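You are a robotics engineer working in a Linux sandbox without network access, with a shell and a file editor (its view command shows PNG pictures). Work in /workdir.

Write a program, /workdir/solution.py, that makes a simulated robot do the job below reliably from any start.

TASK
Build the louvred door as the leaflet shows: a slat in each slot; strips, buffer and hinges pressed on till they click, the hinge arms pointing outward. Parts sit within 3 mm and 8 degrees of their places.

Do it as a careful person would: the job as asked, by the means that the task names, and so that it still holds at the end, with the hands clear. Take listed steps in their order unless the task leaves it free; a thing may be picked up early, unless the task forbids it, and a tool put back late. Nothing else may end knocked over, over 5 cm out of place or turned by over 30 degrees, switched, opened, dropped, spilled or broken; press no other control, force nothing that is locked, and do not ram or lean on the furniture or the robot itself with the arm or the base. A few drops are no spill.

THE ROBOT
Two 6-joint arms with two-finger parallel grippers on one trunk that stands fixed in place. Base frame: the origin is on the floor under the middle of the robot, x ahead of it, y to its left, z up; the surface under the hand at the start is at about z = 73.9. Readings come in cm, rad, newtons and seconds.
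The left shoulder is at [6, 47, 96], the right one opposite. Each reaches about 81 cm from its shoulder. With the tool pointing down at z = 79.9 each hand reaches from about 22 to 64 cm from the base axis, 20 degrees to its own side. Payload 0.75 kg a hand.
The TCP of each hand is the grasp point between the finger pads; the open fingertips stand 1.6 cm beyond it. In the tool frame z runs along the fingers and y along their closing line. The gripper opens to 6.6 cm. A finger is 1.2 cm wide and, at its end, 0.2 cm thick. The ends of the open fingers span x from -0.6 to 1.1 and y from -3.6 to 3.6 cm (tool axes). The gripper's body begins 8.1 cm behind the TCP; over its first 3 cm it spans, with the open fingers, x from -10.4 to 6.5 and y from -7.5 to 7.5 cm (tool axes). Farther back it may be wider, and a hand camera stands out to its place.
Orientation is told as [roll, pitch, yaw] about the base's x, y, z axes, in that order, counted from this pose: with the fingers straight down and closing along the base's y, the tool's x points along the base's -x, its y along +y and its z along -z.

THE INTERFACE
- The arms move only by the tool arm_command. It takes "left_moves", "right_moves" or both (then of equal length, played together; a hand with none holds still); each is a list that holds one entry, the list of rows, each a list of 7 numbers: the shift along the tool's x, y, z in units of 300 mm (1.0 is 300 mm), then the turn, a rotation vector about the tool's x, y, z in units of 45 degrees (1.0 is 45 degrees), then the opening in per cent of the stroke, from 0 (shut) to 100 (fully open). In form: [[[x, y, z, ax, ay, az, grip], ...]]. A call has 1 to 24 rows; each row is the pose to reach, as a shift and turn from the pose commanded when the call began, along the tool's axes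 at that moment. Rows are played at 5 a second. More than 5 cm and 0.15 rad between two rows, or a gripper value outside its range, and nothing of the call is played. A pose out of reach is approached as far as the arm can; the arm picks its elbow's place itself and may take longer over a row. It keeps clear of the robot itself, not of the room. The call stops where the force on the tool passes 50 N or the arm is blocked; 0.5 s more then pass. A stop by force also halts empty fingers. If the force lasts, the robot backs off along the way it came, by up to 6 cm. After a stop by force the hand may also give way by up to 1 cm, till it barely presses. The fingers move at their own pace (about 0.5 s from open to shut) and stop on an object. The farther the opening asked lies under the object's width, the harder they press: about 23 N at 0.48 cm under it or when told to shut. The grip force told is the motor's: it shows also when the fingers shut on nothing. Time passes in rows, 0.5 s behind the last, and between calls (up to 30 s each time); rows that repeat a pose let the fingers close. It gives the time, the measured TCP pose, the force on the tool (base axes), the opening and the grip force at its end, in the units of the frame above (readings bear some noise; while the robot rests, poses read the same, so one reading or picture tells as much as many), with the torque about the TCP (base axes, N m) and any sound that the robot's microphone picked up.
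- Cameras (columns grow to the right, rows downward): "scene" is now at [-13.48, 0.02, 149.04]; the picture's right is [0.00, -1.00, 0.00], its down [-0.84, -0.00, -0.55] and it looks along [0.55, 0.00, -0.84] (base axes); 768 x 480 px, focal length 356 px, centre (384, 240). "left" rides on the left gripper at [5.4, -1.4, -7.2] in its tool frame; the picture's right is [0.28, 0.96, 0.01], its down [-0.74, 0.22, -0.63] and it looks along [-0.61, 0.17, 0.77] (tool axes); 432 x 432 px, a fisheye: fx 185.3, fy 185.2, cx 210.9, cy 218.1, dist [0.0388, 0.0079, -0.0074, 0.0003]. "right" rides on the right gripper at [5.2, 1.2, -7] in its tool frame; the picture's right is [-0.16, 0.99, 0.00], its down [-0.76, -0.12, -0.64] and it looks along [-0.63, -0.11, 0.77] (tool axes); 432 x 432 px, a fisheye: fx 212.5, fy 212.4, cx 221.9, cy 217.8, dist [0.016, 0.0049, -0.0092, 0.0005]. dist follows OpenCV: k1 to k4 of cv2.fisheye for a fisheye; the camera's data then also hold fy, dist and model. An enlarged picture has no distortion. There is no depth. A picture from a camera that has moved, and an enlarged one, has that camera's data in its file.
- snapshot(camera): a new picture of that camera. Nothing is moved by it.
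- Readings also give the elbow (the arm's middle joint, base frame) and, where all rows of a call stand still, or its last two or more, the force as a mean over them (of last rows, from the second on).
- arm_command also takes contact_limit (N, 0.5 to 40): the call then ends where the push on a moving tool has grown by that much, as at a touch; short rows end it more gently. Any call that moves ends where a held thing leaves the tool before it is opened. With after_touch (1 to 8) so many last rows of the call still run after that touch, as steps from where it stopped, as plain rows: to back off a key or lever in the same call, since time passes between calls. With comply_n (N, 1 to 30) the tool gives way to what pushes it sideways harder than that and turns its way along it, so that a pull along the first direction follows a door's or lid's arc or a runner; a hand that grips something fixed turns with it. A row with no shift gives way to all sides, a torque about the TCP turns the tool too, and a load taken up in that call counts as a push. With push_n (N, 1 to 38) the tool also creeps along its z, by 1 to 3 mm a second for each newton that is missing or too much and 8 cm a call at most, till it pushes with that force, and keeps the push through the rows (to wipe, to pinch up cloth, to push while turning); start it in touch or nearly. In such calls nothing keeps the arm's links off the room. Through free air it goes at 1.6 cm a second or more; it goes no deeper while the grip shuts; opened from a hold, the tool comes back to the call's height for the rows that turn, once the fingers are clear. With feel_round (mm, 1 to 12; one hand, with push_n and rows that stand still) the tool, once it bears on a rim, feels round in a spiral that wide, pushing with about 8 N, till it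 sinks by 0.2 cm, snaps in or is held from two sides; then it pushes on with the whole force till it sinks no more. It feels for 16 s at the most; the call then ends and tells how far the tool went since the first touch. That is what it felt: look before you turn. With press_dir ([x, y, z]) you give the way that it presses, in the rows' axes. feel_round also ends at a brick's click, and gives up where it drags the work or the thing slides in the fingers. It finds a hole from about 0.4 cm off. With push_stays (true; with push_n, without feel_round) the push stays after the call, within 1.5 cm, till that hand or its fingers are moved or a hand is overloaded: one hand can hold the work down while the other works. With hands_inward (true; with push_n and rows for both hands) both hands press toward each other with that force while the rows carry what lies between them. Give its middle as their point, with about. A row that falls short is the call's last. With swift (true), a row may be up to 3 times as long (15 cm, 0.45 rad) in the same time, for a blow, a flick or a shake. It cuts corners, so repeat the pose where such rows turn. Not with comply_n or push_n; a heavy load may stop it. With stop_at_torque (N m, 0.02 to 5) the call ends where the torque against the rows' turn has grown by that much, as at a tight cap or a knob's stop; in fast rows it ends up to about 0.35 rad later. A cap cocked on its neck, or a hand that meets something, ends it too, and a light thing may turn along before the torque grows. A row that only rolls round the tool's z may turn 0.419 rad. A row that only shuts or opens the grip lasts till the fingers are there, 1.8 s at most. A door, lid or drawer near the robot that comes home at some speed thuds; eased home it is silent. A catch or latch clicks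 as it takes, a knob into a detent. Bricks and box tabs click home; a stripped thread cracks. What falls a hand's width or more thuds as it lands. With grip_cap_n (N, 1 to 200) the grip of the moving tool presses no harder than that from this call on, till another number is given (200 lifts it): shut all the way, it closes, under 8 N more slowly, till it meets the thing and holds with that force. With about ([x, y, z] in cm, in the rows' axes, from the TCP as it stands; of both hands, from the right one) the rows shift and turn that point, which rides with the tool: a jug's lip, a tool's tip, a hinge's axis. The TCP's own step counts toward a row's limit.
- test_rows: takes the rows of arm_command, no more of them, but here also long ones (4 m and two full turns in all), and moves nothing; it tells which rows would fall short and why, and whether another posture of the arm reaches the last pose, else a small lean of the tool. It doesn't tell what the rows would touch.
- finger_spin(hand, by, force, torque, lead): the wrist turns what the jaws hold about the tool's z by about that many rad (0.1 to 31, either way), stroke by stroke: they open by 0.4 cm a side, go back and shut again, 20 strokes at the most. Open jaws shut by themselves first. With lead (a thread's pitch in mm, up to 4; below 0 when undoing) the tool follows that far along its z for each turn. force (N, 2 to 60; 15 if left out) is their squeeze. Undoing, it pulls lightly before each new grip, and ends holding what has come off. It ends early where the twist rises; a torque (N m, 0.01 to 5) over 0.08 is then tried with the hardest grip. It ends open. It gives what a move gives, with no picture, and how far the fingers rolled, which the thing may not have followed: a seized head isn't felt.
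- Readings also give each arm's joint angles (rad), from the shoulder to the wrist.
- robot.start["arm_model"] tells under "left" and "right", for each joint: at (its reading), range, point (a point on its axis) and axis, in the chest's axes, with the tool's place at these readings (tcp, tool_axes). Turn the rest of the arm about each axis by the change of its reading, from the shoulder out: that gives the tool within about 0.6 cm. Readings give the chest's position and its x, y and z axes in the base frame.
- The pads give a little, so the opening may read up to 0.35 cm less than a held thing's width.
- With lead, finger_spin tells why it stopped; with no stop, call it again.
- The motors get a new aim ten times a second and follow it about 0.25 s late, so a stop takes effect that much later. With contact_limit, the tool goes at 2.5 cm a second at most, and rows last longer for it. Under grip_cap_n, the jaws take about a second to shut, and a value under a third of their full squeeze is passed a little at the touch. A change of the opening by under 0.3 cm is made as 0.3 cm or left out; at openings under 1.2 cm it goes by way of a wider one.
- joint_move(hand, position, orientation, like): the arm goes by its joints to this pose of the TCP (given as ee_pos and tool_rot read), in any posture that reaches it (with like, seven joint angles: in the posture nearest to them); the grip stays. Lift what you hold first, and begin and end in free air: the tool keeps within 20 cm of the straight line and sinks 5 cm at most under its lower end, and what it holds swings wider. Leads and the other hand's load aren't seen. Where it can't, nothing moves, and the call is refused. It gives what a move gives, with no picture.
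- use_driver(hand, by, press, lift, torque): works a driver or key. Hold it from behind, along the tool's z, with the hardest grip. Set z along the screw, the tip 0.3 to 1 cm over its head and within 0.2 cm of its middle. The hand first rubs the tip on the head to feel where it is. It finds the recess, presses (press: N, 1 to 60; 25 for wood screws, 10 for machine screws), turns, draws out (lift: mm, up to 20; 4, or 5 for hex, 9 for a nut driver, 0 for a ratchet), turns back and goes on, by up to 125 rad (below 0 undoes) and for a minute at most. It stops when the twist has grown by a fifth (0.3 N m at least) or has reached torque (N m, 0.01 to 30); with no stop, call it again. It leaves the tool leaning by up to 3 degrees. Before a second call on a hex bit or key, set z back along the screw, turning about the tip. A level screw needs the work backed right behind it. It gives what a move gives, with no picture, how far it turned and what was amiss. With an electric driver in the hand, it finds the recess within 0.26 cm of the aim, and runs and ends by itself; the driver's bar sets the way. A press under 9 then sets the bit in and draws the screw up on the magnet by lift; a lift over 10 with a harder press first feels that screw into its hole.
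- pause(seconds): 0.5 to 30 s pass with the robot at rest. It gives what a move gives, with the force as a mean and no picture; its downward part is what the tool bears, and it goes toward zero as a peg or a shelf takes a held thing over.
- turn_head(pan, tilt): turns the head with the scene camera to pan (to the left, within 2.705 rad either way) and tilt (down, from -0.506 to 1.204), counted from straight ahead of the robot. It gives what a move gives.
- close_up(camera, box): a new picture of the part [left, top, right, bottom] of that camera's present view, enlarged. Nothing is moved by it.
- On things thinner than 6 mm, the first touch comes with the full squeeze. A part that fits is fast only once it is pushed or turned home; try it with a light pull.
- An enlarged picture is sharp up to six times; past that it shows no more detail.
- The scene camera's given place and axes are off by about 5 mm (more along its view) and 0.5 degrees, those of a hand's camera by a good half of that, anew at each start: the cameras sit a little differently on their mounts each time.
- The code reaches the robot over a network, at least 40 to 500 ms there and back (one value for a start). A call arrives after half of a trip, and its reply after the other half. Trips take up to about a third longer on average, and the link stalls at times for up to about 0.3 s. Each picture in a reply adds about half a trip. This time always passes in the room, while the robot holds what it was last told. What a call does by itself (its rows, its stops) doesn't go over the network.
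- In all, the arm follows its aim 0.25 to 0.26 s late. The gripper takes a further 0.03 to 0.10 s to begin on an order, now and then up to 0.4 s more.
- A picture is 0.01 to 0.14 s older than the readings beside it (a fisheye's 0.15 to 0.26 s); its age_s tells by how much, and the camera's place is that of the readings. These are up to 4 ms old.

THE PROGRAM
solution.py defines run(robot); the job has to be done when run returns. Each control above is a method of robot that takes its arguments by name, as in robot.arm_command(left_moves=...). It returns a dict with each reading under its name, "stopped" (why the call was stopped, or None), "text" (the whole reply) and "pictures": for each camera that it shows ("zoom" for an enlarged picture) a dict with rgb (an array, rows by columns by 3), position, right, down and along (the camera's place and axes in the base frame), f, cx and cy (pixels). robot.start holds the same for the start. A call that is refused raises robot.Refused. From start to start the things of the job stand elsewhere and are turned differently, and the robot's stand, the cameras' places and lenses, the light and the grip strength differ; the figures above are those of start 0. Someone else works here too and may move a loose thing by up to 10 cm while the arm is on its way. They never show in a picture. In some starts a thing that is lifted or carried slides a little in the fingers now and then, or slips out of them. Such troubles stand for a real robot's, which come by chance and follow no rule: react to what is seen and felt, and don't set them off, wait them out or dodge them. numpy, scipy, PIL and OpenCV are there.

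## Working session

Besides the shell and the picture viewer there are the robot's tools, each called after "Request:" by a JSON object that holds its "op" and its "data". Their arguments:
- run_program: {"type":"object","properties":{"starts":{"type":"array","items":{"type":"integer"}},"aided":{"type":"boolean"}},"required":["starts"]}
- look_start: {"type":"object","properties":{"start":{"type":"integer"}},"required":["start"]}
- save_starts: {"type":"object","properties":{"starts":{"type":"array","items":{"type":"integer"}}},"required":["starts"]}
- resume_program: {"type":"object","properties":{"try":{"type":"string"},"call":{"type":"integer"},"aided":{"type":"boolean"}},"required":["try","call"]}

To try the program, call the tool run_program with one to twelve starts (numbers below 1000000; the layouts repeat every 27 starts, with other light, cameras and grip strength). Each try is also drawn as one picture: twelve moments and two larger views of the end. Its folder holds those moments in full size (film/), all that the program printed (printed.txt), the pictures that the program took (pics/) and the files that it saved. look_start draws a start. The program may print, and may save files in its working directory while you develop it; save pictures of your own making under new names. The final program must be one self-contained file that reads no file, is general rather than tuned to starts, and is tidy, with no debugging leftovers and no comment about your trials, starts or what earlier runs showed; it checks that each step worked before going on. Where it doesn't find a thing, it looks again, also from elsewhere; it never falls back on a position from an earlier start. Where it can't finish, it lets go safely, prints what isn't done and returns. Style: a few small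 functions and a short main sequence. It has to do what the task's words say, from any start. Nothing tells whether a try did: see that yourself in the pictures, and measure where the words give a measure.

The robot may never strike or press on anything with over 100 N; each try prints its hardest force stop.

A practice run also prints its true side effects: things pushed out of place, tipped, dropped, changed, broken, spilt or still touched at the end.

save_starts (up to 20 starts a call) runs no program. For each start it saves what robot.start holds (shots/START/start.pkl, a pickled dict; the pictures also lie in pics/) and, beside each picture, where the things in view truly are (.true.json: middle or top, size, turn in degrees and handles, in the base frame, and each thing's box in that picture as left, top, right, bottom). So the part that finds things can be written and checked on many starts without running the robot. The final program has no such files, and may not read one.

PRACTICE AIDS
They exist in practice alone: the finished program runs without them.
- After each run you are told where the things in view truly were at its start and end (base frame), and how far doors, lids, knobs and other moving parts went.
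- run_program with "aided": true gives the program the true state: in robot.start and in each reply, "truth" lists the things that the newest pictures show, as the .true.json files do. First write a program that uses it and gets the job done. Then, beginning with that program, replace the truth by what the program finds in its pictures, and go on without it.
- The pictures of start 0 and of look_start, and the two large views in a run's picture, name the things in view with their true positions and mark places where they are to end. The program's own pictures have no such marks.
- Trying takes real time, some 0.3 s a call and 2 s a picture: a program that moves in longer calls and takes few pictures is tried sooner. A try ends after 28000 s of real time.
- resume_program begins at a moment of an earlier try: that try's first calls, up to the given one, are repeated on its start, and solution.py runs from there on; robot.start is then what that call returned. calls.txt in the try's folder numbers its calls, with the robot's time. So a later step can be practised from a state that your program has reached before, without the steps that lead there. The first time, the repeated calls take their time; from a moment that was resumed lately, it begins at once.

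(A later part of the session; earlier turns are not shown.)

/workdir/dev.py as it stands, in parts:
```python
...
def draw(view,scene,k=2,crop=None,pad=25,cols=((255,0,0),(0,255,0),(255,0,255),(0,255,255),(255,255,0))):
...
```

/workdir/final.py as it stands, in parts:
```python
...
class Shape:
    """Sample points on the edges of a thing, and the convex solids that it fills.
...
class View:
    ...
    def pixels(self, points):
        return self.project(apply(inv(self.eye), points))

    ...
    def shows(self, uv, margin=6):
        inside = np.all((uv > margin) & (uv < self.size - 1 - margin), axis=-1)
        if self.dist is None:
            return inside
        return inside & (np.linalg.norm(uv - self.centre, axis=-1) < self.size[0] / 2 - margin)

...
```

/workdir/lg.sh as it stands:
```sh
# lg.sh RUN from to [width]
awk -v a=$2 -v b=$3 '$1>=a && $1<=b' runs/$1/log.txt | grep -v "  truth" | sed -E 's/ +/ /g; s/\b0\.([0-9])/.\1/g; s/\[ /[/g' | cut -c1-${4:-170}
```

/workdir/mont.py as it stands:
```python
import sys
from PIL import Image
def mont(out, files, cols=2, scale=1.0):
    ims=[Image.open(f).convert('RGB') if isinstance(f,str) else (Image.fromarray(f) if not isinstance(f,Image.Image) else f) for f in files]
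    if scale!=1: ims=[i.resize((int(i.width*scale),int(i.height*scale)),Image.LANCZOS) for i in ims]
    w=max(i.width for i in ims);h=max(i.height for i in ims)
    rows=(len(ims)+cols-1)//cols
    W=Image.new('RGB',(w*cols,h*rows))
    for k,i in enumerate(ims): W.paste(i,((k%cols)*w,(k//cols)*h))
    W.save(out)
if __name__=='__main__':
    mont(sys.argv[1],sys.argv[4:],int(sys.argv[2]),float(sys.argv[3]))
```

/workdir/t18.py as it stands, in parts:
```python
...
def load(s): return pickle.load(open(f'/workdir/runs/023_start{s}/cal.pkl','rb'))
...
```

Request:
{"op": "run_program", "data": {"starts": [10,11,12,13,14,15,16,17,18,19], "aided": true}}

```text
start 10: the program ran to its end; ended at 1644 s after 1061 calls; force stops 0; side effects: none; picture: runs/027_start10/film.png
truly, at the start (base frame, cm): door frame middle [42.2, 2.1, 76.5], turned -88.0 degrees; louvre slat middle [36.7, 46.5, 76.7], turned 167.0 degrees; louvre slat middle [37.2, 43.2, 76.7], turned 168.0 degrees; louvre slat middle [36.6, 40.1, 76.7], turned 168.0 degrees; louvre slat middle [35.9, 37.0, 76.7], turned 168.0 degrees; louvre slat middle [35.2, 34.0, 76.7], turned 168.0 degrees; louvre slat middle [34.5, 30.9, 76.7], turned 168.0 degrees; louvre slat middle [33.8, 27.9, 76.7], turned 168.0 degrees; louvre slat middle [33.1, 24.8, 76.7], turned 168.0 degrees; cover strip middle [49.7, -22.8, 75.0], turned -177.0 degrees; cover strip middle [47.9, -28.3, 75.0], turned 10.0 degrees; door hinge middle [66.8, -39.1, 76.3], turned -117.0 degrees; door hinge middle [27.9, -23.5, 76.3], turned 104.0 degrees; door buffer middle [59.0, -3.7, 75.0], turned -95.0 degrees; slat rack middle [35.5, 35.5, 75.2], turned -103.0 degrees; hinge holder middle [44.0, -39.3, 77.8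], turned 102.0 degrees
truly, at the end (base frame, cm): door frame middle [42.3, 2.1, 76.5], turned -88.0 degrees; louvre slat middle [41.9, 13.0, 76.1], turned 92.0 degrees; louvre slat middle [41.9, 9.9, 76.1], turned 92.0 degrees; louvre slat middle [42.2, 6.8, 76.1], turned 92.0 degrees; louvre slat middle [42.3, 3.6, 76.1], turned 92.0 degrees; louvre slat middle [42.3, 0.5, 76.1], turned 92.0 degrees; louvre slat middle [42.4, -2.6, 76.1], turned 92.0 degrees; louvre slat middle [42.6, -5.8, 76.1], turned 92.0 degrees; louvre slat middle [42.7, -8.9, 76.1], turned 92.0 degrees; cover strip middle [34.2, 1.8, 78.6], turned -87.0 degrees; cover strip middle [50.5, 2.4, 78.6], turned 93.0 degrees; door hinge middle [55.2, -8.3, 78.7], turned -87.0 degrees; door hinge middle [54.3, 13.6, 78.7], turned -87.0 degrees; door buffer middle [59.0, -3.7, 75.0], turned -95.0 degrees; cupboard top middle [34.9, 65.9, 77.4], turned -175.0 degrees; board rest middle [34.8, 61.6, 74.8], turned -83.0 degrees
69 FAILED the left arm stopped: stopped in row 8 (left hand): the held thing left the tool; the commanded pose is now th
236 FAILED the slat is not where it should be
945 FAILED no hand can get at the buffer
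962 FAILED no hand can get at the buffer
979 FAILED no hand can get at the buffer
994 FAILED no hand can get at the buffer
1010 FAILED no hand can get at the buffer
1027 FAILED no hand can get at the buffer
1043 FAILED no hand can get at the buffer
1059 FAILED no hand can get at the buffer
Stopped: no hand can get at the buffer.
Not done: 1 x buffer
real 1552 cpu 299

start 11: the program ran to its end; ended at 1294 s after 888 calls; force stops 0; side effects: none; picture: runs/027_start11/film.png
truly, at the start (base frame, cm): door frame middle [40.0, 1.6, 75.6], turned -93.0 degrees; louvre slat middle [43.0, 47.3, 75.8], turned 67.0 degrees; louvre slat middle [41.9, 44.6, 75.8], turned 67.0 degrees; louvre slat middle [40.7, 41.8, 75.8], turned 67.0 degrees; louvre slat middle [39.5, 39.0, 75.8], turned 67.0 degrees; louvre slat middle [38.4, 36.3, 75.8], turned 67.0 degrees; louvre slat middle [37.2, 33.5, 75.8], turned 67.0 degrees; louvre slat middle [36.0, 30.7, 75.8], turned 67.0 degrees; louvre slat middle [34.9, 28.0, 75.8], turned 67.0 degrees; cover strip middle [44.7, -19.3, 74.2], turned 2.0 degrees; cover strip middle [51.7, -24.4, 74.2], turned -176.0 degrees; door hinge middle [37.5, -38.5, 75.4], turned -63.0 degrees; door hinge middle [63.3, -35.1, 75.4], turned -147.0 degrees; door buffer middle [24.5, -21.9, 74.2], turned -125.0 degrees; slat rack middle [38.9, 37.6, 74.4], turned -113.0 degrees; hinge holder middle [39.7, -32.8, 74.2], turned -90.0 degrees
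truly, at the end (base frame, cm): door frame middle [39.9, 1.3, 75.6], turned -94.0 degrees; louvre slat middle [40.2, 5.8, 75.2], turned 86.0 degrees; louvre slat middle [40.7, 11.8, 75.2], turned -94.0 degrees; louvre slat middle [40.1, 2.8, 75.2], turned 86.0 degrees; louvre slat middle [40.4, 8.8, 75.2], turned -94.0 degrees; louvre slat middle [39.7, -0.2, 75.2], turned 86.0 degrees; louvre slat middle [39.6, -3.2, 75.2], turned 86.0 degrees; louvre slat middle [39.5, -6.2, 75.2], turned 86.0 degrees; louvre slat middle [39.3, -9.2, 75.2], turned 86.0 degrees; cover strip middle [32.1, 1.8, 77.6], turned 86.0 degrees; cover strip middle [47.7, 0.8, 77.6], turned -94.0 degrees; door hinge middle [52.5, 11.0, 77.7], turned -94.0 degrees; door hinge middle [51.2, -9.9, 77.7], turned -94.0 degrees; door buffer middle [29.7, 2.0, 77.1], turned 20.0 degrees; slat rack middle [39.0, 37.7, 74.4], turned -113.0 degrees; cupboard top middle [41.0, 70.6, 76.6], turned 173.0 degrees
The door is built.
real 1179 cpu 114

start 12: the program ran to its end; ended at 1584 s after 1122 calls; force stops 7, the hardest at 57 N; side effects: none; picture: runs/027_start12/film.png
truly, at the start (base frame, cm): door frame middle [48.0, 3.8, 76.6], turned 178.0 degrees; louvre slat middle [48.6, 50.4, 76.8], turned 97.0 degrees; louvre slat middle [48.6, 47.2, 76.8], turned 97.0 degrees; louvre slat middle [48.5, 44.0, 76.8], turned 97.0 degrees; louvre slat middle [48.5, 40.8, 76.8], turned 97.0 degrees; louvre slat middle [48.5, 37.6, 76.8], turned 97.0 degrees; louvre slat middle [48.4, 34.5, 76.8], turned 97.0 degrees; louvre slat middle [48.4, 31.3, 76.8], turned 97.0 degrees; louvre slat middle [48.3, 28.1, 76.8], turned 97.0 degrees; cover strip middle [70.3, -20.3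, 75.1], turned 89.0 degrees; cover strip middle [51.0, -23.4, 75.1], turned 3.0 degrees; door hinge middle [34.1, -29.8, 75.8], turned 5.0 degrees; door hinge middle [44.8, -42.6, 76.5], turned -1.0 degrees; door buffer middle [54.3, -16.1, 75.1], turned -109.0 degrees; slat rack middle [48.5, 39.2, 75.3], turned -91.0 degrees; hinge holder middle [52.0, -33.7, 75.2], turned -83.0 degrees
truly, at the end (base frame, cm): door frame middle [48.1, 3.8, 76.6], turned 178.0 degrees; louvre slat middle [59.2, 3.5, 76.2], turned 178.0 degrees; louvre slat middle [56.0, 3.6, 76.2], turned 178.0 degrees; louvre slat middle [52.1, 4.1, 77.5], turned -157.0 degrees; louvre slat middle [49.7, 3.8, 76.2], turned 178.0 degrees; louvre slat middle [46.5, 3.8, 76.2], turned -2.0 degrees; louvre slat middle [43.3, 4.0, 76.2], turned 178.0 degrees; louvre slat middle [39.5, 4.4, 77.5], turned -158.0 degrees; louvre slat middle [37.0, 4.2, 76.2], turned 178.0 degrees; cover strip middle [70.3, -20.3, 75.1], turned 89.0 degrees; cover strip middle [34.9, 39.7, 76.3], turned 54.0 degrees; door hinge middle [34.1, -29.8, 75.8], turned 5.0 degrees; door hinge middle [44.8, -42.6, 76.5], turned -1.0 degrees; door buffer middle [54.3, -16.1, 75.1], turned -109.0 degrees; cupboard top middle [39.2, 67.5, 77.5], turned -177.0 degrees; board rest middle [40.1, 64.2, 75.0], turned -84.0 degrees
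300 FAILED the slat is not where it should be
542 FAILED the slat does not go in
758 FAILED the left arm stopped: stopped in row 3 (left hand): the force on the tool passed its limit at 50 N (the readin
783 FAILED the left arm stopped: stopped in row 5 (left hand): the force on the tool passed its limit at 50 N (the readin
813 FAILED the right arm stopped: stopped in row 3 (right hand): the force on the tool passed its limit at 53 N (the read
884 FAILED the left arm stopped: stopped in row 2 (left hand): the force on the tool passed its limit at 50 N (the readin
955 FAILED the left arm stopped: stopped in row 4 (left hand): the force on the tool passed its limit at 50 N (the readin
994 FAILED the strip is not where it should be
1041 FAILED the left arm stopped: stopped in row 5 (left hand): the force on the tool passed its limit at 57 N (the readin
1112 FAILED the left arm stopped: stopped in row 5 (left hand): the force on the tool passed its limit at 50 N (the readin
Stopped: the left arm stopped: stopped in row 5 (left hand): the force on the tool passed its limit at 50 N (the readings are from after the stop); the commanded pose is now the measured one.
Not done: 2 x strip, 2 x hinge, 1 x buffer
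real 1670 cpu 204

start 13: the program ran to its end; ended at 1501 s after 849 calls; force stops 0; side effects: none; picture: runs/027_start13/film.png
truly, at the start (base frame, cm): door frame middle [38.7, -9.8, 76.4], turned -87.0 degrees; louvre slat middle [31.3, 36.5, 76.6], turned 101.0 degrees; louvre slat middle [31.8, 33.5, 76.6], turned 101.0 degrees; louvre slat middle [32.4, 30.4, 76.6], turned 101.0 degrees; louvre slat middle [33.0, 27.4, 76.6], turned 101.0 degrees; louvre slat middle [33.6, 24.3, 76.6], turned 101.0 degrees; louvre slat middle [34.2, 21.3, 76.6], turned 101.0 degrees; louvre slat middle [34.8, 18.2, 76.6], turned 101.0 degrees; louvre slat middle [35.4, 15.2, 76.6], turned 101.0 degrees; cover strip middle [39.7, -32.3, 74.9], turned 10.0 degrees; cover strip middle [42.1, -40.1, 74.9], turned 8.0 degrees; door hinge middle [49.0, -55.9, 76.2], turned 4.0 degrees; door hinge middle [67.9, -34.6, 76.2], turned -106.0 degrees; door buffer middle [70.5, -27.2, 74.9], turned -73.0 degrees; slat rack middle [33.3, 25.8, 75.1], turned -79.0 degrees; hinge holder middle [41.7, -47.6, 75.0], turned -86.0 degrees
truly, at the end (base frame, cm): door frame middle [38.8, -9.8, 76.4], turned -88.0 degrees; louvre slat middle [38.3, 1.0, 75.9], turned 92.0 degrees; louvre slat middle [38.3, -2.1, 75.9], turned 92.0 degrees; louvre slat middle [38.5, -5.2, 75.9], turned 92.0 degrees; louvre slat middle [38.7, -8.3, 75.9], turned 92.0 degrees; louvre slat middle [38.7, -11.4, 75.9], turned 92.0 degrees; louvre slat middle [39.0, -14.5, 75.9], turned 92.0 degrees; louvre slat middle [39.1, -17.6, 75.9], turned 92.0 degrees; louvre slat middle [39.1, -20.7, 75.9], turned 92.0 degrees; cover strip middle [30.7, -10.1, 78.4], turned 93.0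 degrees; cover strip middle [46.8, -9.5, 78.4], turned -87.0 degrees; door hinge middle [51.6, -20.2, 78.6], turned -88.0 degrees; door hinge middle [50.7, 1.6, 78.6], turned -87.0 degrees; door buffer middle [28.1, -10.3, 78.0], turned -113.0 degrees; corner post middle [26.6, 69.0, 81.8], turned -79.0 degrees; corner post middle [32.6, 70.1, 81.8], turned -79.0 degrees
81 FAILED the slat is not where it should be
The door is built.
real 1280 cpu 112

start 14: the program ran to its end; ended at 506 s after 274 calls; force stops 2, the hardest at 50 N; side effects: lv slat7 is still touched; picture: runs/027_start14/film.png
truly, at the start (base frame, cm): door frame middle [40.7, 7.0, 77.1], turned 174.0 degrees; louvre slat middle [49.4, 44.6, 77.3], turned 85.0 degrees; louvre slat middle [49.2, 41.4, 77.3], turned 85.0 degrees; louvre slat middle [48.9, 38.3, 77.3], turned 85.0 degrees; louvre slat middle [48.6, 35.1, 77.3], turned 85.0 degrees; louvre slat middle [48.3, 31.9, 77.3], turned 85.0 degrees; louvre slat middle [48.0, 28.8, 77.3], turned 85.0 degrees; louvre slat middle [47.7, 25.6, 77.3], turned 85.0 degrees; louvre slat middle [47.5, 22.5, 77.3], turned 85.0 degrees; cover strip middle [62.1, -9.8, 75.6], turned 85.0 degrees; cover strip middle [41.1, -18.7, 75.6], turned -18.0 degrees; door hinge middle [60.1, -32.8, 76.9], turned -94.0 degrees; door hinge middle [63.7, -42.0, 76.9], turned -54.0 degrees; door buffer middle [28.2, -24.3, 75.6], turned -56.0 degrees; slat rack middle [48.4, 33.5, 75.8], turned -95.0 degrees; hinge holder middle [40.8, -33.9, 75.6], turned 84.0 degrees
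truly, at the end (base frame, cm): door frame middle [41.9, 5.7, 77.1], turned 168.0 degrees; louvre slat middle [49.5, 44.6, 77.3], turned 85.0 degrees; louvre slat middle [49.2, 41.4, 77.3], turned 85.0 degrees; louvre slat middle [48.9, 38.3, 77.3], turned 85.0 degrees; louvre slat middle [48.6, 35.1, 77.3], turned 85.0 degrees; louvre slat middle [48.3, 32.0, 77.3], turned 85.0 degrees; louvre slat middle [48.0, 28.8, 77.3], turned 85.0 degrees; louvre slat middle [47.7, 25.6, 77.3], turned 85.0 degrees; louvre slat middle [23.2, 54.1, 106.7], turned 1.0 degrees; cover strip middle [62.1, -9.8, 75.6], turned 85.0 degrees; cover strip middle [41.1, -18.7, 75.6], turned -18.0 degrees; door hinge middle [60.1, -32.8, 76.9], turned -94.0 degrees; door hinge middle [63.7, -42.0, 76.9], turned -54.0 degrees; door buffer middle [28.2, -24.3, 75.6], turned -56.0 degrees; plinth clip middle [40.8, -70.8, 76.9], turned -96.0 degrees; hinge holder middle [40.8, -33.9, 75.6], turned 84.0 degrees
130 FAILED the left arm stopped: stopped in row 3 (left hand): the force on the tool passed its limit at 50 N (the readin
145 FAILED the slat is not where it should be
165 FAILED the slat is not where it should be
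183 FAILED the slat is not where it should be
202 FAILED the slat is not where it should be
222 FAILED the slat is not where it should be
243 FAILED the slat is not where it should be
265 FAILED the slat is not where it should be
Stopped: the slat is not where it should be.
Not done: 8 x slat, 2 x strip, 2 x hinge, 1 x buffer
real 485 cpu 83

start 15: the program ran to its end; ended at 1263 s after 954 calls; force stops 0; side effects: none; picture: runs/027_start15/film.png
truly, at the start (base frame, cm): door frame middle [43.6, 1.0, 75.2], turned -172.0 degrees; louvre slat middle [48.1, 45.5, 75.4], turned 0.0 degrees; louvre slat middle [48.1, 42.6, 75.4], turned 0.0 degrees; louvre slat middle [48.1, 39.7, 75.4], turned 0.0 degrees; louvre slat middle [48.1, 36.8, 75.4], turned 0.0 degrees; louvre slat middle [48.1, 33.9, 75.4], turned 0.0 degrees; louvre slat middle [48.1, 31.0, 75.4], turned 0.0 degrees; louvre slat middle [48.1, 28.1, 75.4], turned 0.0 degrees; louvre slat middle [48.1, 25.2, 75.4], turned 0.0 degrees; cover strip middle [43.2, -19.3, 73.8], turned 5.0 degrees; cover strip middle [48.7, -26.2, 73.8], turned 3.0 degrees; door hinge middle [26.0, -34.8, 74.4], turned 45.0 degrees; door hinge middle [41.1, -44.1, 75.0], turned 121.0 degrees; door buffer middle [60.4, -35.2, 73.8], turned -115.0 degrees; slat rack middle [48.1, 35.3, 74.0], turned -90.0 degrees; hinge holder middle [42.9, -33.6, 73.9], turned -93.0 degrees
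truly, at the end (base frame, cm): door frame middle [43.8, 1.2, 75.2], turned -172.0 degrees; louvre slat middle [53.8, 2.6, 74.8], turned -172.0 degrees; louvre slat middle [51.0, 2.2, 74.8], turned -172.0 degrees; louvre slat middle [48.1, 1.8, 74.8], turned -172.0 degrees; louvre slat middle [45.2, 1.5, 74.8], turned -172.0 degrees; louvre slat middle [42.4, 1.0, 74.8], turned -172.0 degrees; louvre slat middle [39.5, 0.6, 74.8], turned -172.0 degrees; louvre slat middle [36.6, 0.2, 74.8], turned -172.0 degrees; louvre slat middle [33.8, -0.4, 74.8], turned -172.0 degrees; cover strip middle [42.7, 8.6, 77.1], turned 8.0 degrees; cover strip middle [44.9, -6.3, 77.1], turned -172.0 degrees; door hinge middle [55.5, -8.8, 77.3], turned -171.0 degrees; door hinge middle [35.5, -11.7, 77.3], turned -171.0 degrees; door buffer middle [42.4, 11.0, 76.7], turned -106.0 degrees; plinth clip middle [41.3, -71.5, 75.2], turned -96.0 degrees
842 FAILED the buffer is not where it should be
857 FAILED the buffer is not where it should be
872 FAILED the buffer is not where it should be
The door is built.
real 1260 cpu 142

start 16: the program ran to its end; ended at 1598 s after 993 calls; force stops 0; side effects: none; picture: runs/027_start16/film.png
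truly, at the start (base frame, cm): door frame middle [41.1, 10.6, 75.8], turned -84.0 degrees; louvre slat middle [32.6, 53.8, 76.0], turned 96.0 degrees; louvre slat middle [34.2, 51.3, 76.0], turned 96.0 degrees; louvre slat middle [35.7, 48.7, 76.0], turned 96.0 degrees; louvre slat middle [37.2, 46.2, 76.0], turned 96.0 degrees; louvre slat middle [38.7, 43.6, 76.0], turned 96.0 degrees; louvre slat middle [40.2, 41.1, 76.0], turned 96.0 degrees; louvre slat middle [41.7, 38.5, 76.0], turned 96.0 degrees; louvre slat middle [43.3, 36.0, 76.0], turned 96.0 degrees; cover strip middle [47.1, -9.4, 74.5], turned 7.0 degrees; cover strip middle [47.3, -16.7, 74.5], turned 3.0 degrees; door hinge middle [69.5, -27.9, 75.7], turned 129.0 degrees; door hinge middle [36.0, -33.9, 75.0], turned 113.0 degrees; door buffer middle [52.1, -34.6, 74.4], turned 62.0 degrees; slat rack middle [37.9, 44.9, 74.6], turned -59.0 degrees; hinge holder middle [44.1, -25.9, 74.5], turned 101.0 degrees
truly, at the end (base frame, cm): door frame middle [41.3, 11.1, 75.8], turned -83.0 degrees; louvre slat middle [40.2, 21.4, 75.5], turned -83.0 degrees; louvre slat middle [40.5, 18.4, 75.5], turned -83.0 degrees; louvre slat middle [40.8, 15.5, 75.5], turned -83.0 degrees; louvre slat middle [41.2, 12.5, 75.5], turned -83.0 degrees; louvre slat middle [41.4, 9.6, 75.5], turned 97.0 degrees; louvre slat middle [41.8, 6.6, 75.5], turned 97.0 degrees; louvre slat middle [42.1, 3.7, 75.5], turned 97.0 degrees; louvre slat middle [42.5, 0.7, 75.5], turned 97.0 degrees; cover strip middle [33.6, 10.2, 77.8], turned 97.0 degrees; cover strip middle [49.0, 12.0, 77.8], turned 96.0 degrees; door hinge middle [54.3, 2.1, 78.0], turned -84.0 degrees; door hinge middle [51.9, 22.8, 78.0], turned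 -84.0 degrees; door buffer middle [31.2, 9.9, 77.4], turned -154.0 degrees; slat rack middle [38.0, 44.8, 74.6], turned -59.0 degrees; cupboard top middle [36.7, 75.6, 76.9], turned -174.0 degrees
275 FAILED the slat is not where it should be
295 FAILED the slat is not where it should be
398 FAILED the slat is not where it should be
431 FAILED the slat is not where it should be
The door is built.
real 1420 cpu 138

start 17: the program ran to its end; ended at 1459 s after 1066 calls; force stops 0; side effects: none; picture: runs/027_start17/film.png
truly, at the start (base frame, cm): door frame middle [44.2, 2.8, 75.5], turned -96.0 degrees; louvre slat middle [42.3, 47.5, 75.7], turned 157.0 degrees; louvre slat middle [41.5, 44.6, 75.7], turned 157.0 degrees; louvre slat middle [40.4, 42.0, 75.7], turned 157.0 degrees; louvre slat middle [39.3, 39.3, 75.7], turned 157.0 degrees; louvre slat middle [38.1, 36.7, 75.7], turned 157.0 degrees; louvre slat middle [37.0, 34.0, 75.7], turned 157.0 degrees; louvre slat middle [35.8, 31.3, 75.7], turned 157.0 degrees; louvre slat middle [34.7, 28.7, 75.7], turned 157.0 degrees; cover strip middle [41.1, -18.5, 74.2], turned 1.0 degrees; cover strip middle [39.5, -22.4, 74.2], turned -178.0 degrees; door hinge middle [35.5, -40.5, 75.4], turned -120.0 degrees; door hinge middle [66.5, -31.3, 75.4], turned 41.0 degrees; door buffer middle [57.8, -13.6, 74.3], turned -163.0 degrees; slat rack middle [38.7, 38.0, 74.4], turned -113.0 degrees; hinge holder middle [38.4, -31.9, 74.2], turned -95.0 degrees
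truly, at the end (base frame, cm): door frame middle [45.3, 4.8, 75.5], turned -94.0 degrees; louvre slat middle [45.5, 9.1, 75.2], turned 86.0 degrees; louvre slat middle [45.9, 14.9, 75.2], turned 86.0 degrees; louvre slat middle [45.4, 6.2, 75.2], turned 86.0 degrees; louvre slat middle [45.8, 12.0, 75.2], turned 86.0 degrees; louvre slat middle [45.2, 3.3, 75.2], turned 86.0 degrees; louvre slat middle [45.1, 0.4, 75.2], turned 86.0 degrees; louvre slat middle [44.8, -2.5, 75.2], turned 86.0 degrees; louvre slat middle [44.6, -5.4, 75.2], turned 86.0 degrees; cover strip middle [37.8, 5.3, 77.5], turned 86.0 degrees; cover strip middle [52.8, 4.3, 77.5], turned -94.0 degrees; door hinge middle [56.2, -6.1, 77.6], turned -94.0 degrees; door hinge middle [57.5, 14.1, 77.6], turned -94.0 degrees; door buffer middle [57.8, -13.6, 74.3], turned -163.0 degrees; plinth clip middle [39.4, -68.6, 75.7], turned -95.0 degrees; slat rack middle [38.7, 38.0, 74.4], turned -113.0 degrees
143 FAILED the slat is not where it should be
164 FAILED the slat is not where it should be
264 FAILED the slat is not where it should be
515 FAILED the slat is not where it should be
1001 FAILED no hand can get at the buffer
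1009 FAILED no hand can get at the buffer
1017 FAILED no hand can get at the buffer
1025 FAILED no hand can get at the buffer
1033 FAILED no hand can get at the buffer
1049 FAILED no hand can get at the buffer
1058 FAILED no hand can get at the buffer
1066 FAILED no hand can get at the buffer
Stopped: no hand can get at the buffer.
Not done: 1 x buffer
real 1446 cpu 208

start 18: the program ran to its end; ended at 1263 s after 859 calls; force stops 0; side effects: none; picture: runs/027_start18/film.png
truly, at the start (base frame, cm): door frame middle [39.5, -8.0, 75.3], turned -19.0 degrees; louvre slat middle [52.3, 31.9, 75.5], turned 68.0 degrees; louvre slat middle [51.1, 29.1, 75.5], turned 68.0 degrees; louvre slat middle [50.0, 26.2, 75.5], turned 68.0 degrees; louvre slat middle [48.8, 23.4, 75.5], turned 68.0 degrees; louvre slat middle [47.7, 20.6, 75.5], turned 68.0 degrees; louvre slat middle [46.6, 17.7, 75.5], turned 68.0 degrees; louvre slat middle [45.4, 14.9, 75.5], turned 68.0 degrees; louvre slat middle [44.3, 12.0, 75.5], turned 68.0 degrees; cover strip middle [31.5, -34.1, 73.9], turned -10.0 degrees; cover strip middle [35.2, -41.1, 73.9], turned -9.0 degrees; door hinge middle [55.1, -50.7, 74.4], turned 2.0 degrees; door hinge middle [27.0, -25.9, 74.4], turned -85.0 degrees; door buffer middle [38.7, -58.2, 73.9], turned -171.0 degrees; hinge holder middle [31.2, -47.3, 73.9], turned -100.0 degrees; leaflet middle [73.7, -9.6, 87.4], turned -106.0 degrees
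truly, at the end (base frame, cm): door frame middle [39.6, -7.7, 75.3], turned -19.0 degrees; louvre slat middle [29.5, -4.1, 74.9], turned 161.0 degrees; louvre slat middle [32.4, -5.1, 74.9], turned 161.0 degrees; louvre slat middle [35.3, -6.2, 74.9], turned 161.0 degrees; louvre slat middle [38.2, -7.2, 74.9], turned 161.0 degrees; louvre slat middle [41.1, -8.2, 74.9], turned 161.0 degrees; louvre slat middle [44.0, -9.2, 74.9], turned 161.0 degrees; louvre slat middle [46.8, -10.3, 74.9], turned 161.0 degrees; louvre slat middle [49.7, -11.3, 74.9], turned -19.0 degrees; cover strip middle [37.0, -15.2, 77.4], turned 161.0 degrees; cover strip middle [42.2, -0.2, 77.4], turned 161.0 degrees; door hinge middle [53.8, 0.3, 77.5], turned -20.0 degrees; door hinge middle [33.5, 7.4, 77.5], turned -19.0 degrees; door buffer middle [36.1, -17.6, 77.0], turned -79.0 degrees; corner post middle [40.8, 69.5, 81.1], turned -105.0 degrees; hinge holder middle [31.2, -47.3, 73.9], turned -100.0 degrees
504 FAILED the slat is not where it should be
Not done: 1 x buffer
real 1155 cpu 104

start 19: the program ran to its end; ended at 1167 s after 762 calls; force stops 0; side effects: none; picture: runs/027_start19/film.png
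truly, at the start (base frame, cm): door frame middle [43.0, -6.7, 75.9], turned 161.0 degrees; louvre slat middle [42.8, 35.7, 76.1], turned 82.0 degrees; louvre slat middle [41.7, 33.0, 76.1], turned 82.0 degrees; louvre slat middle [40.5, 30.3, 76.1], turned 82.0 degrees; louvre slat middle [39.3, 27.6, 76.1], turned 82.0 degrees; louvre slat middle [38.1, 24.9, 76.1], turned 82.0 degrees; louvre slat middle [37.0, 22.2, 76.1], turned 82.0 degrees; louvre slat middle [35.8, 19.5, 76.1], turned 82.0 degrees; louvre slat middle [34.6, 16.9, 76.1], turned 82.0 degrees; cover strip middle [40.4, -56.1, 74.6], turned -21.0 degrees; cover strip middle [50.9, -39.0, 74.6], turned 177.0 degrees; door hinge middle [37.6, -45.9, 76.4], turned -100.0 degrees; door hinge middle [29.8, -27.5, 75.8], turned -174.0 degrees; door buffer middle [53.9, -30.2, 74.6], turned -106.0 degrees; slat rack middle [38.7, 26.3, 74.8], turned -114.0 degrees; hinge holder middle [33.1, -45.1, 74.6], turned -100.0 degrees
truly, at the end (base frame, cm): door frame middle [43.3, -7.0, 75.9], turned 161.0 degrees; louvre slat middle [52.9, -10.3, 75.6], turned 161.0 degrees; louvre slat middle [50.2, -9.3, 75.6], turned 161.0 degrees; louvre slat middle [47.4, -8.4, 75.6], turned 161.0 degrees; louvre slat middle [44.6, -7.4, 75.6], turned 161.0 degrees; louvre slat middle [41.9, -6.4, 75.6], turned 161.0 degrees; louvre slat middle [39.1, -5.5, 75.6], turned 161.0 degrees; louvre slat middle [36.3, -4.6, 75.6], turned 161.0 degrees; louvre slat middle [33.5, -3.6, 75.6], turned 161.0 degrees; cover strip middle [40.8, -14.2, 77.9], turned -19.0 degrees; cover strip middle [45.7, 0.3, 77.9], turned -19.0 degrees; door hinge middle [29.8, -14.7, 78.1], turned 161.0 degrees; door hinge middle [49.2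, -21.4, 78.1], turned 161.0 degrees; door buffer middle [46.5, 2.6, 77.5], turned -120.0 degrees; hinge holder middle [33.1, -45.1, 74.6], turned -100.0 degrees; corner post middle [40.9, 74.7, 81.8], turned -97.0 degrees
The door is built.
real 1043 cpu 110
```

```bash
cd /workdir; grep -n "=====" runs/027_start12/log.txt | awk '{printf "%s ",$2}'; echo; sh lg.sh 027_start12 235 345 200 | grep -v " err \|hover" | head -60
```

```text
58 135 173 211 397 437 616 654 693 
 235 misfit 4.76 .17 [-.119 .092 4.734 .003 .006 .002]
 237 rel 3.57 [-.04 -.023 3.459 .001 -0. .001] [-8.9 12.4 3.4]
 238 rel 3.12 [-.22 .164 3.273 .004 -0. -.006] [-8.6 12.1 4.7]
 239 rel 2.67 [-.349 .239 2.895 .003 .001 -.011] [-8.9 11.7 6.8]
 242 look in [.76] 71/91 0/0 w70 | 135/212 155/192 w61 like .5 [-.01 .01 -.1 .02 .03 .01] [.01 0. -.01 -0. 0. -0. ]
 242 misfit 3.25 .58 [-.263 .261 3.025 -.026 -.037 -.02 ]
 247 misfit 5.92 .19 [.054 -.105 5.566 -.042 -.004 .004]
 252 misfit 5.22 .34 [-.202 .001 4.929 -.035 .011 .013]
 254 rel 3.57 [-.159 .104 3.919 0. .004 -.007] [-8.7 9.7 6.9]
 255 rel 3.12 [-.169 .326 3.613 .006 .009 -.016] [-8.5 9.2 7.8]
 256 rel 2.67 [-.167 .327 3.183 .006 .009 -.017] [-8.5 9.4 7.7]
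 259 look in [.75, .53] 67/87 0/0 w51 | 166/235 170/206 w69 like .46 [-.04 .01 -.09 .01 .01 .01] [.01 -.01 -0. -0. -0. 0. ]
 259 misfit 3.3 .64 [-.211 .347 3.271 -.003 -.001 -.038]
 264 misfit 5.63 .12 [.06 .039 5.524 .013 -.004 .004]
 269 misfit 4.72 .17 [-.14 -.017 4.635 -.01 -0. -.003]
 271 rel 3.57 [-.089 .055 3.672 .001 0. 0. ] [-8.1 11.2 4.7]
 272 rel 3.12 [-.312 .261 3.371 .004 .006 -.005] [-7.3 10. 5.8]
 273 rel 2.67 [-.586 .495 3.15 .011 .01 -.004] [-9.6 12.1 9.1]
 276 look in [.76, .74] 68/86 0/0 w45 | 159/229 181/214 w69 like .41 [0. .01 -.02 0. .02 .01] [0. -0. -.01 0. 0. 0. ]
 276 misfit 3.25 .76 [-.439 .485 3.142 -.012 .013 -.016]
 281 misfit 4.94 3.39 [-.249 3.307 4.61 -.038 .04 .009]
 286 misfit 5.43 3.06 [-.108 -2.89 4.8 -.074 .026 .017]
 290 rel 3.57 [-.128 .349 3.966 .008 .004 -.009] [-8.2 9.2 6.4]
 291 rel 3.12 [-.171 .474 3.521 .012 .007 -.01 ] [-7.2 9.6 7.1]
 292 rel 2.67 [-.227 .591 3.184 .016 .009 -.01 ] [-8.2 8.7 8. ]
 295 look in [.65, .64] 61/90 0/2 w46 | 178/251 161/184 w67 like .3 [-.03 .01 -.08 .02 .05 -0. ] [.02 -0. -.01 0. -0. -0. ]
 295 misfit 3.56 .65 [-.063 .475 3.25 -.036 -.048 -.024]
 300 FAILED the slat is not where it should be
 311 frame [.24, .28, .41, .87] 1.06
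 311 find racked slat 4 ['*87', '*87', '*85', '*85', '46', '45', '45'] [48.9 47.3 76.7] [48.8 41. 76.7] [48.8 44.2 76.7]
 311 find strip 4 ['*73', '*68', '55', '46', '42', '38', '38'] [70.7 -20. 74.2] [51.4 -23.2 74.2]
 311 find hinge 4 ['*73', '*65', '42', '41', '40', '39', '39'] [34.4 -31.6 75.9] [45.2 -44.3 75.4]
 311 find buffer 3 ['*65', '64', '25', '23', '22', '20'] [55. -15.9 75. ]
 311 find holder 1 ['*77', '68', '61', '57'] [52.4 -33.5 75. ]
 311 swap w0.6 at [0. 0. .8] z[0. 0. -1.] x[-0. -1. -0.] 1.3 4.97
 320 look meet [.7, .88] 48/65 62/65 107/115 w73 like .4 [.1 .01 -.1 0. -0. -0. ]
 324 closed .52 .6
 331 look taken [.79] 70/106 47/58 113/125 w66 like .3 [.16 .02 -.09 .01 0. .01]
 339 misfit 5.8 .4 [-.327 -.085 -5.726 .008 -.015 -.005]
 344 misfit 4.64 .14 [.071 .081 -4.596 -.005 0. .004]
```

```bash
cd /workdir && sh lg.sh 027_start12 0 58 250 | grep "mount\|calibrated"; grep -h " learn " runs/027_start12/log.txt | awk '{printf "%s ",$4}'; echo; sh lg.sh 027_start12 173 211 200 | grep -v "hover"; python mont.py v.png 1 0.45 runs/027_start12/f0205_in.jpg runs/027_start12/f0211_seated.jpg
```

```text
 51 mount .97 [.188 -.209 .485 -.001 .002 -.01 ]
 51 mount .96 [.049 .334 .066 -.001 -.001 .005]
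 51 calibrated [-.009 .002 .002 .039 -.012 -.009 -.011 -.001 .003 .035 -.02 .034 -.484 -.209 -.023 -0. -.004 -.001 .027 .855 .231 .003 -.001] 1.06 74.2 [48.327 4.037 77.803 0. 0. 3.115]
0.86 0.86 0.83 0.76 0.8 0.82 0.84 0.85 0.9 0.84 0.89 0.89 0.85 0.87 
 173 look seated [.54] 46/84 0/0 w57 | 271/389 158/187 w69 like .52 [.01 -0. .02 -0. 0. -0. ] [-.01 -0. .02 -0. -0. -0. ]
 173 misfit .01 .03 [-.019 -.001 -.012 .001 -.001 0. ]
 173 ===== slat 2
 173 pick left w0.6 at [0. 0. .8] z[0. 0. -1.] x[-0. -1. -0.] 1.41 0 [0. 0. 0.]
 178 look pick [.91] 89/100 112/118 w87 like .77 [0. -.06 .01 -.01 -0. -0. ]
 182 err 0 [.219 -.012 .057 -.002 .002 0. ] 1.68
 183 closed .52 .6
 187 look lifted [.78, .79] 73/95 75/92 w59 like .8 [.13 -0. -.03 .01 -.01 .01]
 189 err 5.57 [-.178 -.041 .001 -.001 -.001 0. ] 1.53
 192 misfit 5.93 .15 [.036 .009 5.508 -.049 .017 .006]
 194 err 4.57 [-.04 -.018 -.071 .002 -.005 0. ] 1.56
 197 misfit 4.66 .13 [-.051 .046 4.606 .005 .028 -.001]
 199 err 4.12 [-.051 .068 0. .001 -.001 -.004] 1.53
 200 rel 3.57 [-.061 .088 3.546 .002 .002 -.003] [-5.7 7.8 4.2]
 201 rel 3.12 [.013 .041 3.25 .001 .002 -.005] [-6.3 11.6 5. ]
 202 rel 2.67 [-.006 .008 2.624 -.002 0. .001] [-6.8 11.2 3. ]
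 205 look in [.76] 81/104 0/0 w70 | 201/277 134/158 w72 like .6 [-.02 .01 -.03 -.02 -.05 0. ] [0. 0. -.01 0. 0. -0. ]
 205 misfit 3.11 .24 [-.038 .138 2.726 .046 .008 -.003]
 205 depth [.4 .7 1. 1.3 1.6]
 211 look seated [.87] 38/41 0/0 w70 | 217/308 129/154 w69 like .6 [-.1 0. -.02 0. -0. -0. ] [-.01 .01 -0. -0. 0. -0. ]
 211 misfit .02 .09 [.077 .013 .035 0. .001 -.001]
 211 ===== slat 3
 211 pick left w0.6 at [0. 0. .8] z[0. 0. -1.] x[-0. -1. -0.] 1.44 0 [0. 0. 0.]
```

View /workdir/v.png

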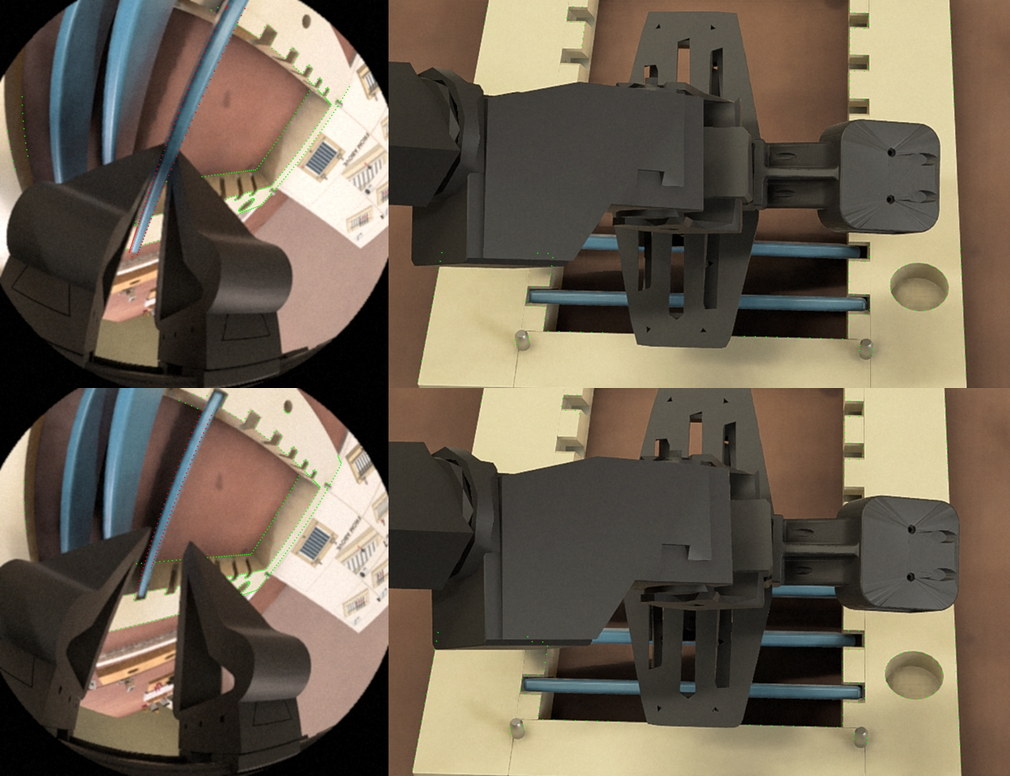

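```bash
cd /workdir && sh lg.sh 027_start12 693 815 170 | grep -v "hover\| find \|TEXT\|frame"; echo; sh lg.sh 027_start14 58 146 170 | grep -v "hover\| find \|TEXT\|frame\| err \| rel 3"
```

```text
 693 look seated [.87] 69/80 36/39 w70 | 124/147 184/216 w77 like .34 [0. -0. -.1 0. -.01 0. ] [0. -0. -0. 0. 0. 0.]
 693 misfit .12 .01 [.054 .004 -.077 -.002 .007 -.001]
 693 ===== strip 8
 703 pick right w1.5 at [0. -2.6 1.2] z[0. .7 -.7] x[-0. -.7 -.7] 6.71 0 [0. 0. 0.]
 708 look pick [.77] 107/145 196/248 w73 like .6 [-.04 .07 .06 .01 0. 0. ]
 713 err 0 [.04 .045 .12 .003 0. .007] 2.03
 714 closed 1.55 1.5
 718 look lifted [.78] 43/70 185/219 w63 like .58 [-.03 -0. -.13 -0. 0. -0. ]
 718 swap w1.5 at [0. 2.6 1.2] z[0. -.3 -1. ] x[-0. -1. .3] inf 5.03
 728 look meet [.6, .6] 136/200 44/70 168/306 w55 like .2 [-.01 .01 .02 -0. 0. -0. ]
 732 err 0 [.025 -.068 .124 .003 .001 -.003] 1.62
 733 closed 1.37 1.5
 740 look taken [.62, .62] 90/136 92/140 188/317 w59 like .53 [-.04 0. -0. -.02 0. 0. ]
 746 err 2.87 [.171 .173 -.125 -.002 .006 -.004] 1.42
 749 misfit 3.26 .54 [.244 .193 2.945 -.018 .022 .015]
 751 err 1.87 [.45 .25 -.914 -.014 .015 -.002] 1.48
 754 misfit 2.92 .39 [.284 .245 2.898 .001 -.012 .001]
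 758 FAILED the left arm stopped: stopped in row 3 (left hand): the force on the tool passed its limit at 50 N (the readings are from after the stop); the commanded pose 
 772 err 2.87 [.026 .147 -.078 -.004 -0. .004] 1.48
 775 misfit 3.45 .26 [.175 -.033 2.987 -.028 -.002 -.005]
 777 err 1.87 [.566 .301 -.889 -.012 .024 0. ] 1.52
 780 misfit 2.94 .44 [.266 .299 2.908 .001 -.011 -.004]
 783 FAILED the left arm stopped: stopped in row 5 (left hand): the force on the tool passed its limit at 50 N (the readings are from after the stop); the commanded pose 
 794 swap w1.5 at [0. -5.3 1.1] z[0. 0. 1.] x[-0. 1. 0.] 1.06 8.32
 804 look meet [.2, .53] 23/74 98/229 171/249 w36 like .34 [-.1 -.01 .13 -.02 .01 .02]
 813 FAILED the right arm stopped: stopped in row 3 (right hand): the force on the tool passed its limit at 53 N (the readings are from after the stop); the commanded pos

 62 look pick [.88] 87/100 66/73 w80 like .9 [-.02 -0. -0. -0. -0. -0. ]
 67 closed .53 .6
 71 look lifted [.88] 30/35 68/74 w83 like .64 [.05 -.01 -.21 .01 -.01 0. ]
 71 swap w0.6 at [0. 2.6 .8] z[0. -.3 -1. ] x[-0. -1. .3] inf 10.98
 80 look meet [.85] 29/35 102/126 72/78 w79 like .49 [.02 -.04 -.11 -.01 .01 0. ]
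 84 closed .53 .6
 91 look taken [.84] 80/106 66/80 73/74 w74 like .43 [0. .02 -.01 0. -0. 0. ]
 92 swap w3.4 at [.2 0. 0. ] z[1. -.3 -0. ] x[-.3 -1. -0. ] inf 7.24
 101 look meet [.84] 109/124 60/79 29/31 w75 like .45 [.1 .02 .04 -0. -0. 0. ]
 105 closed 3.25 3.4
 112 look taken [.78] 102/130 91/123 35/37 w73 like .55 [-.08 -0. -.02 .01 -0. -0. ]
 119 misfit 5.65 .2 [.121 .066 5.631 -.002 .001 .008]
 124 misfit 4.69 .11 [-.013 .102 4.66 .003 -.003 -.003]
 130 FAILED the left arm stopped: stopped in row 3 (left hand): the force on the tool passed its limit at 50 N (the readings are from after the stop); the commanded pose 
 145 FAILED the slat is not where it should be
```

```bash
cd /workdir && ls runs/027_start14/*.pkl | tr '\n' ' '; cat > t30.py <<'EOF'
from dev import *
cell,zoom,pano,rec,truth=pickle.load(open('runs/023_start7/cal.pkl','rb'))
T=Shape(1).box((-40,18),(-65,65),(79,84.5),creases=(True,True,True))
V=[v for r in rec for v in (r[2] if isinstance(r[2],(list,tuple)) else r[2].values())]
P=np.c_[np.full(30,18),np.linspace(-40,40,30),np.full(30,82)]
V.sort(key=lambda v:-v.shows(v.pixels(P),30).sum())
ims=[draw(v,[(T,inv(v.eye))],1) for v in V[:3]]
o=draw(cell.overview,[(T,inv(cell.overview.eye))],2)[660:,120:1416]
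cv2.imwrite('v.png',np.vstack([np.hstack(ims),o])[...,::-1]); print([v.eye[:3,3] for v in V[:3]])
EOF
python t30.py
```

```text
runs/027_start14/cell57.pkl runs/027_start14/k0145_bad.pkl runs/027_start14/k0145_wide.pkl runs/027_start14/k0160_wide.pkl runs/027_start14/k0165_bad.pkl runs/027_start14/k0165_wide.pkl runs/027_start14/k0183_bad.pkl runs/027_start14/k0183_wide.pkl runs/027_start14/k0202_bad.pkl runs/027_start14/k0202_wide.pkl runs/027_start14/k0222_bad.pkl runs/027_start14/k0222_wide.pkl runs/027_start14/k0243_bad.pkl runs/027_start14/k0243_wide.pkl runs/027_start14/k0265_bad.pkl runs/027_start14/k0265_wide.pkl [array([ 45.88 , -42.748,  93.874]), array([ 36.545, -27.981,  92.409]), array([ 41.17 ,  10.746, 101.052])]
```

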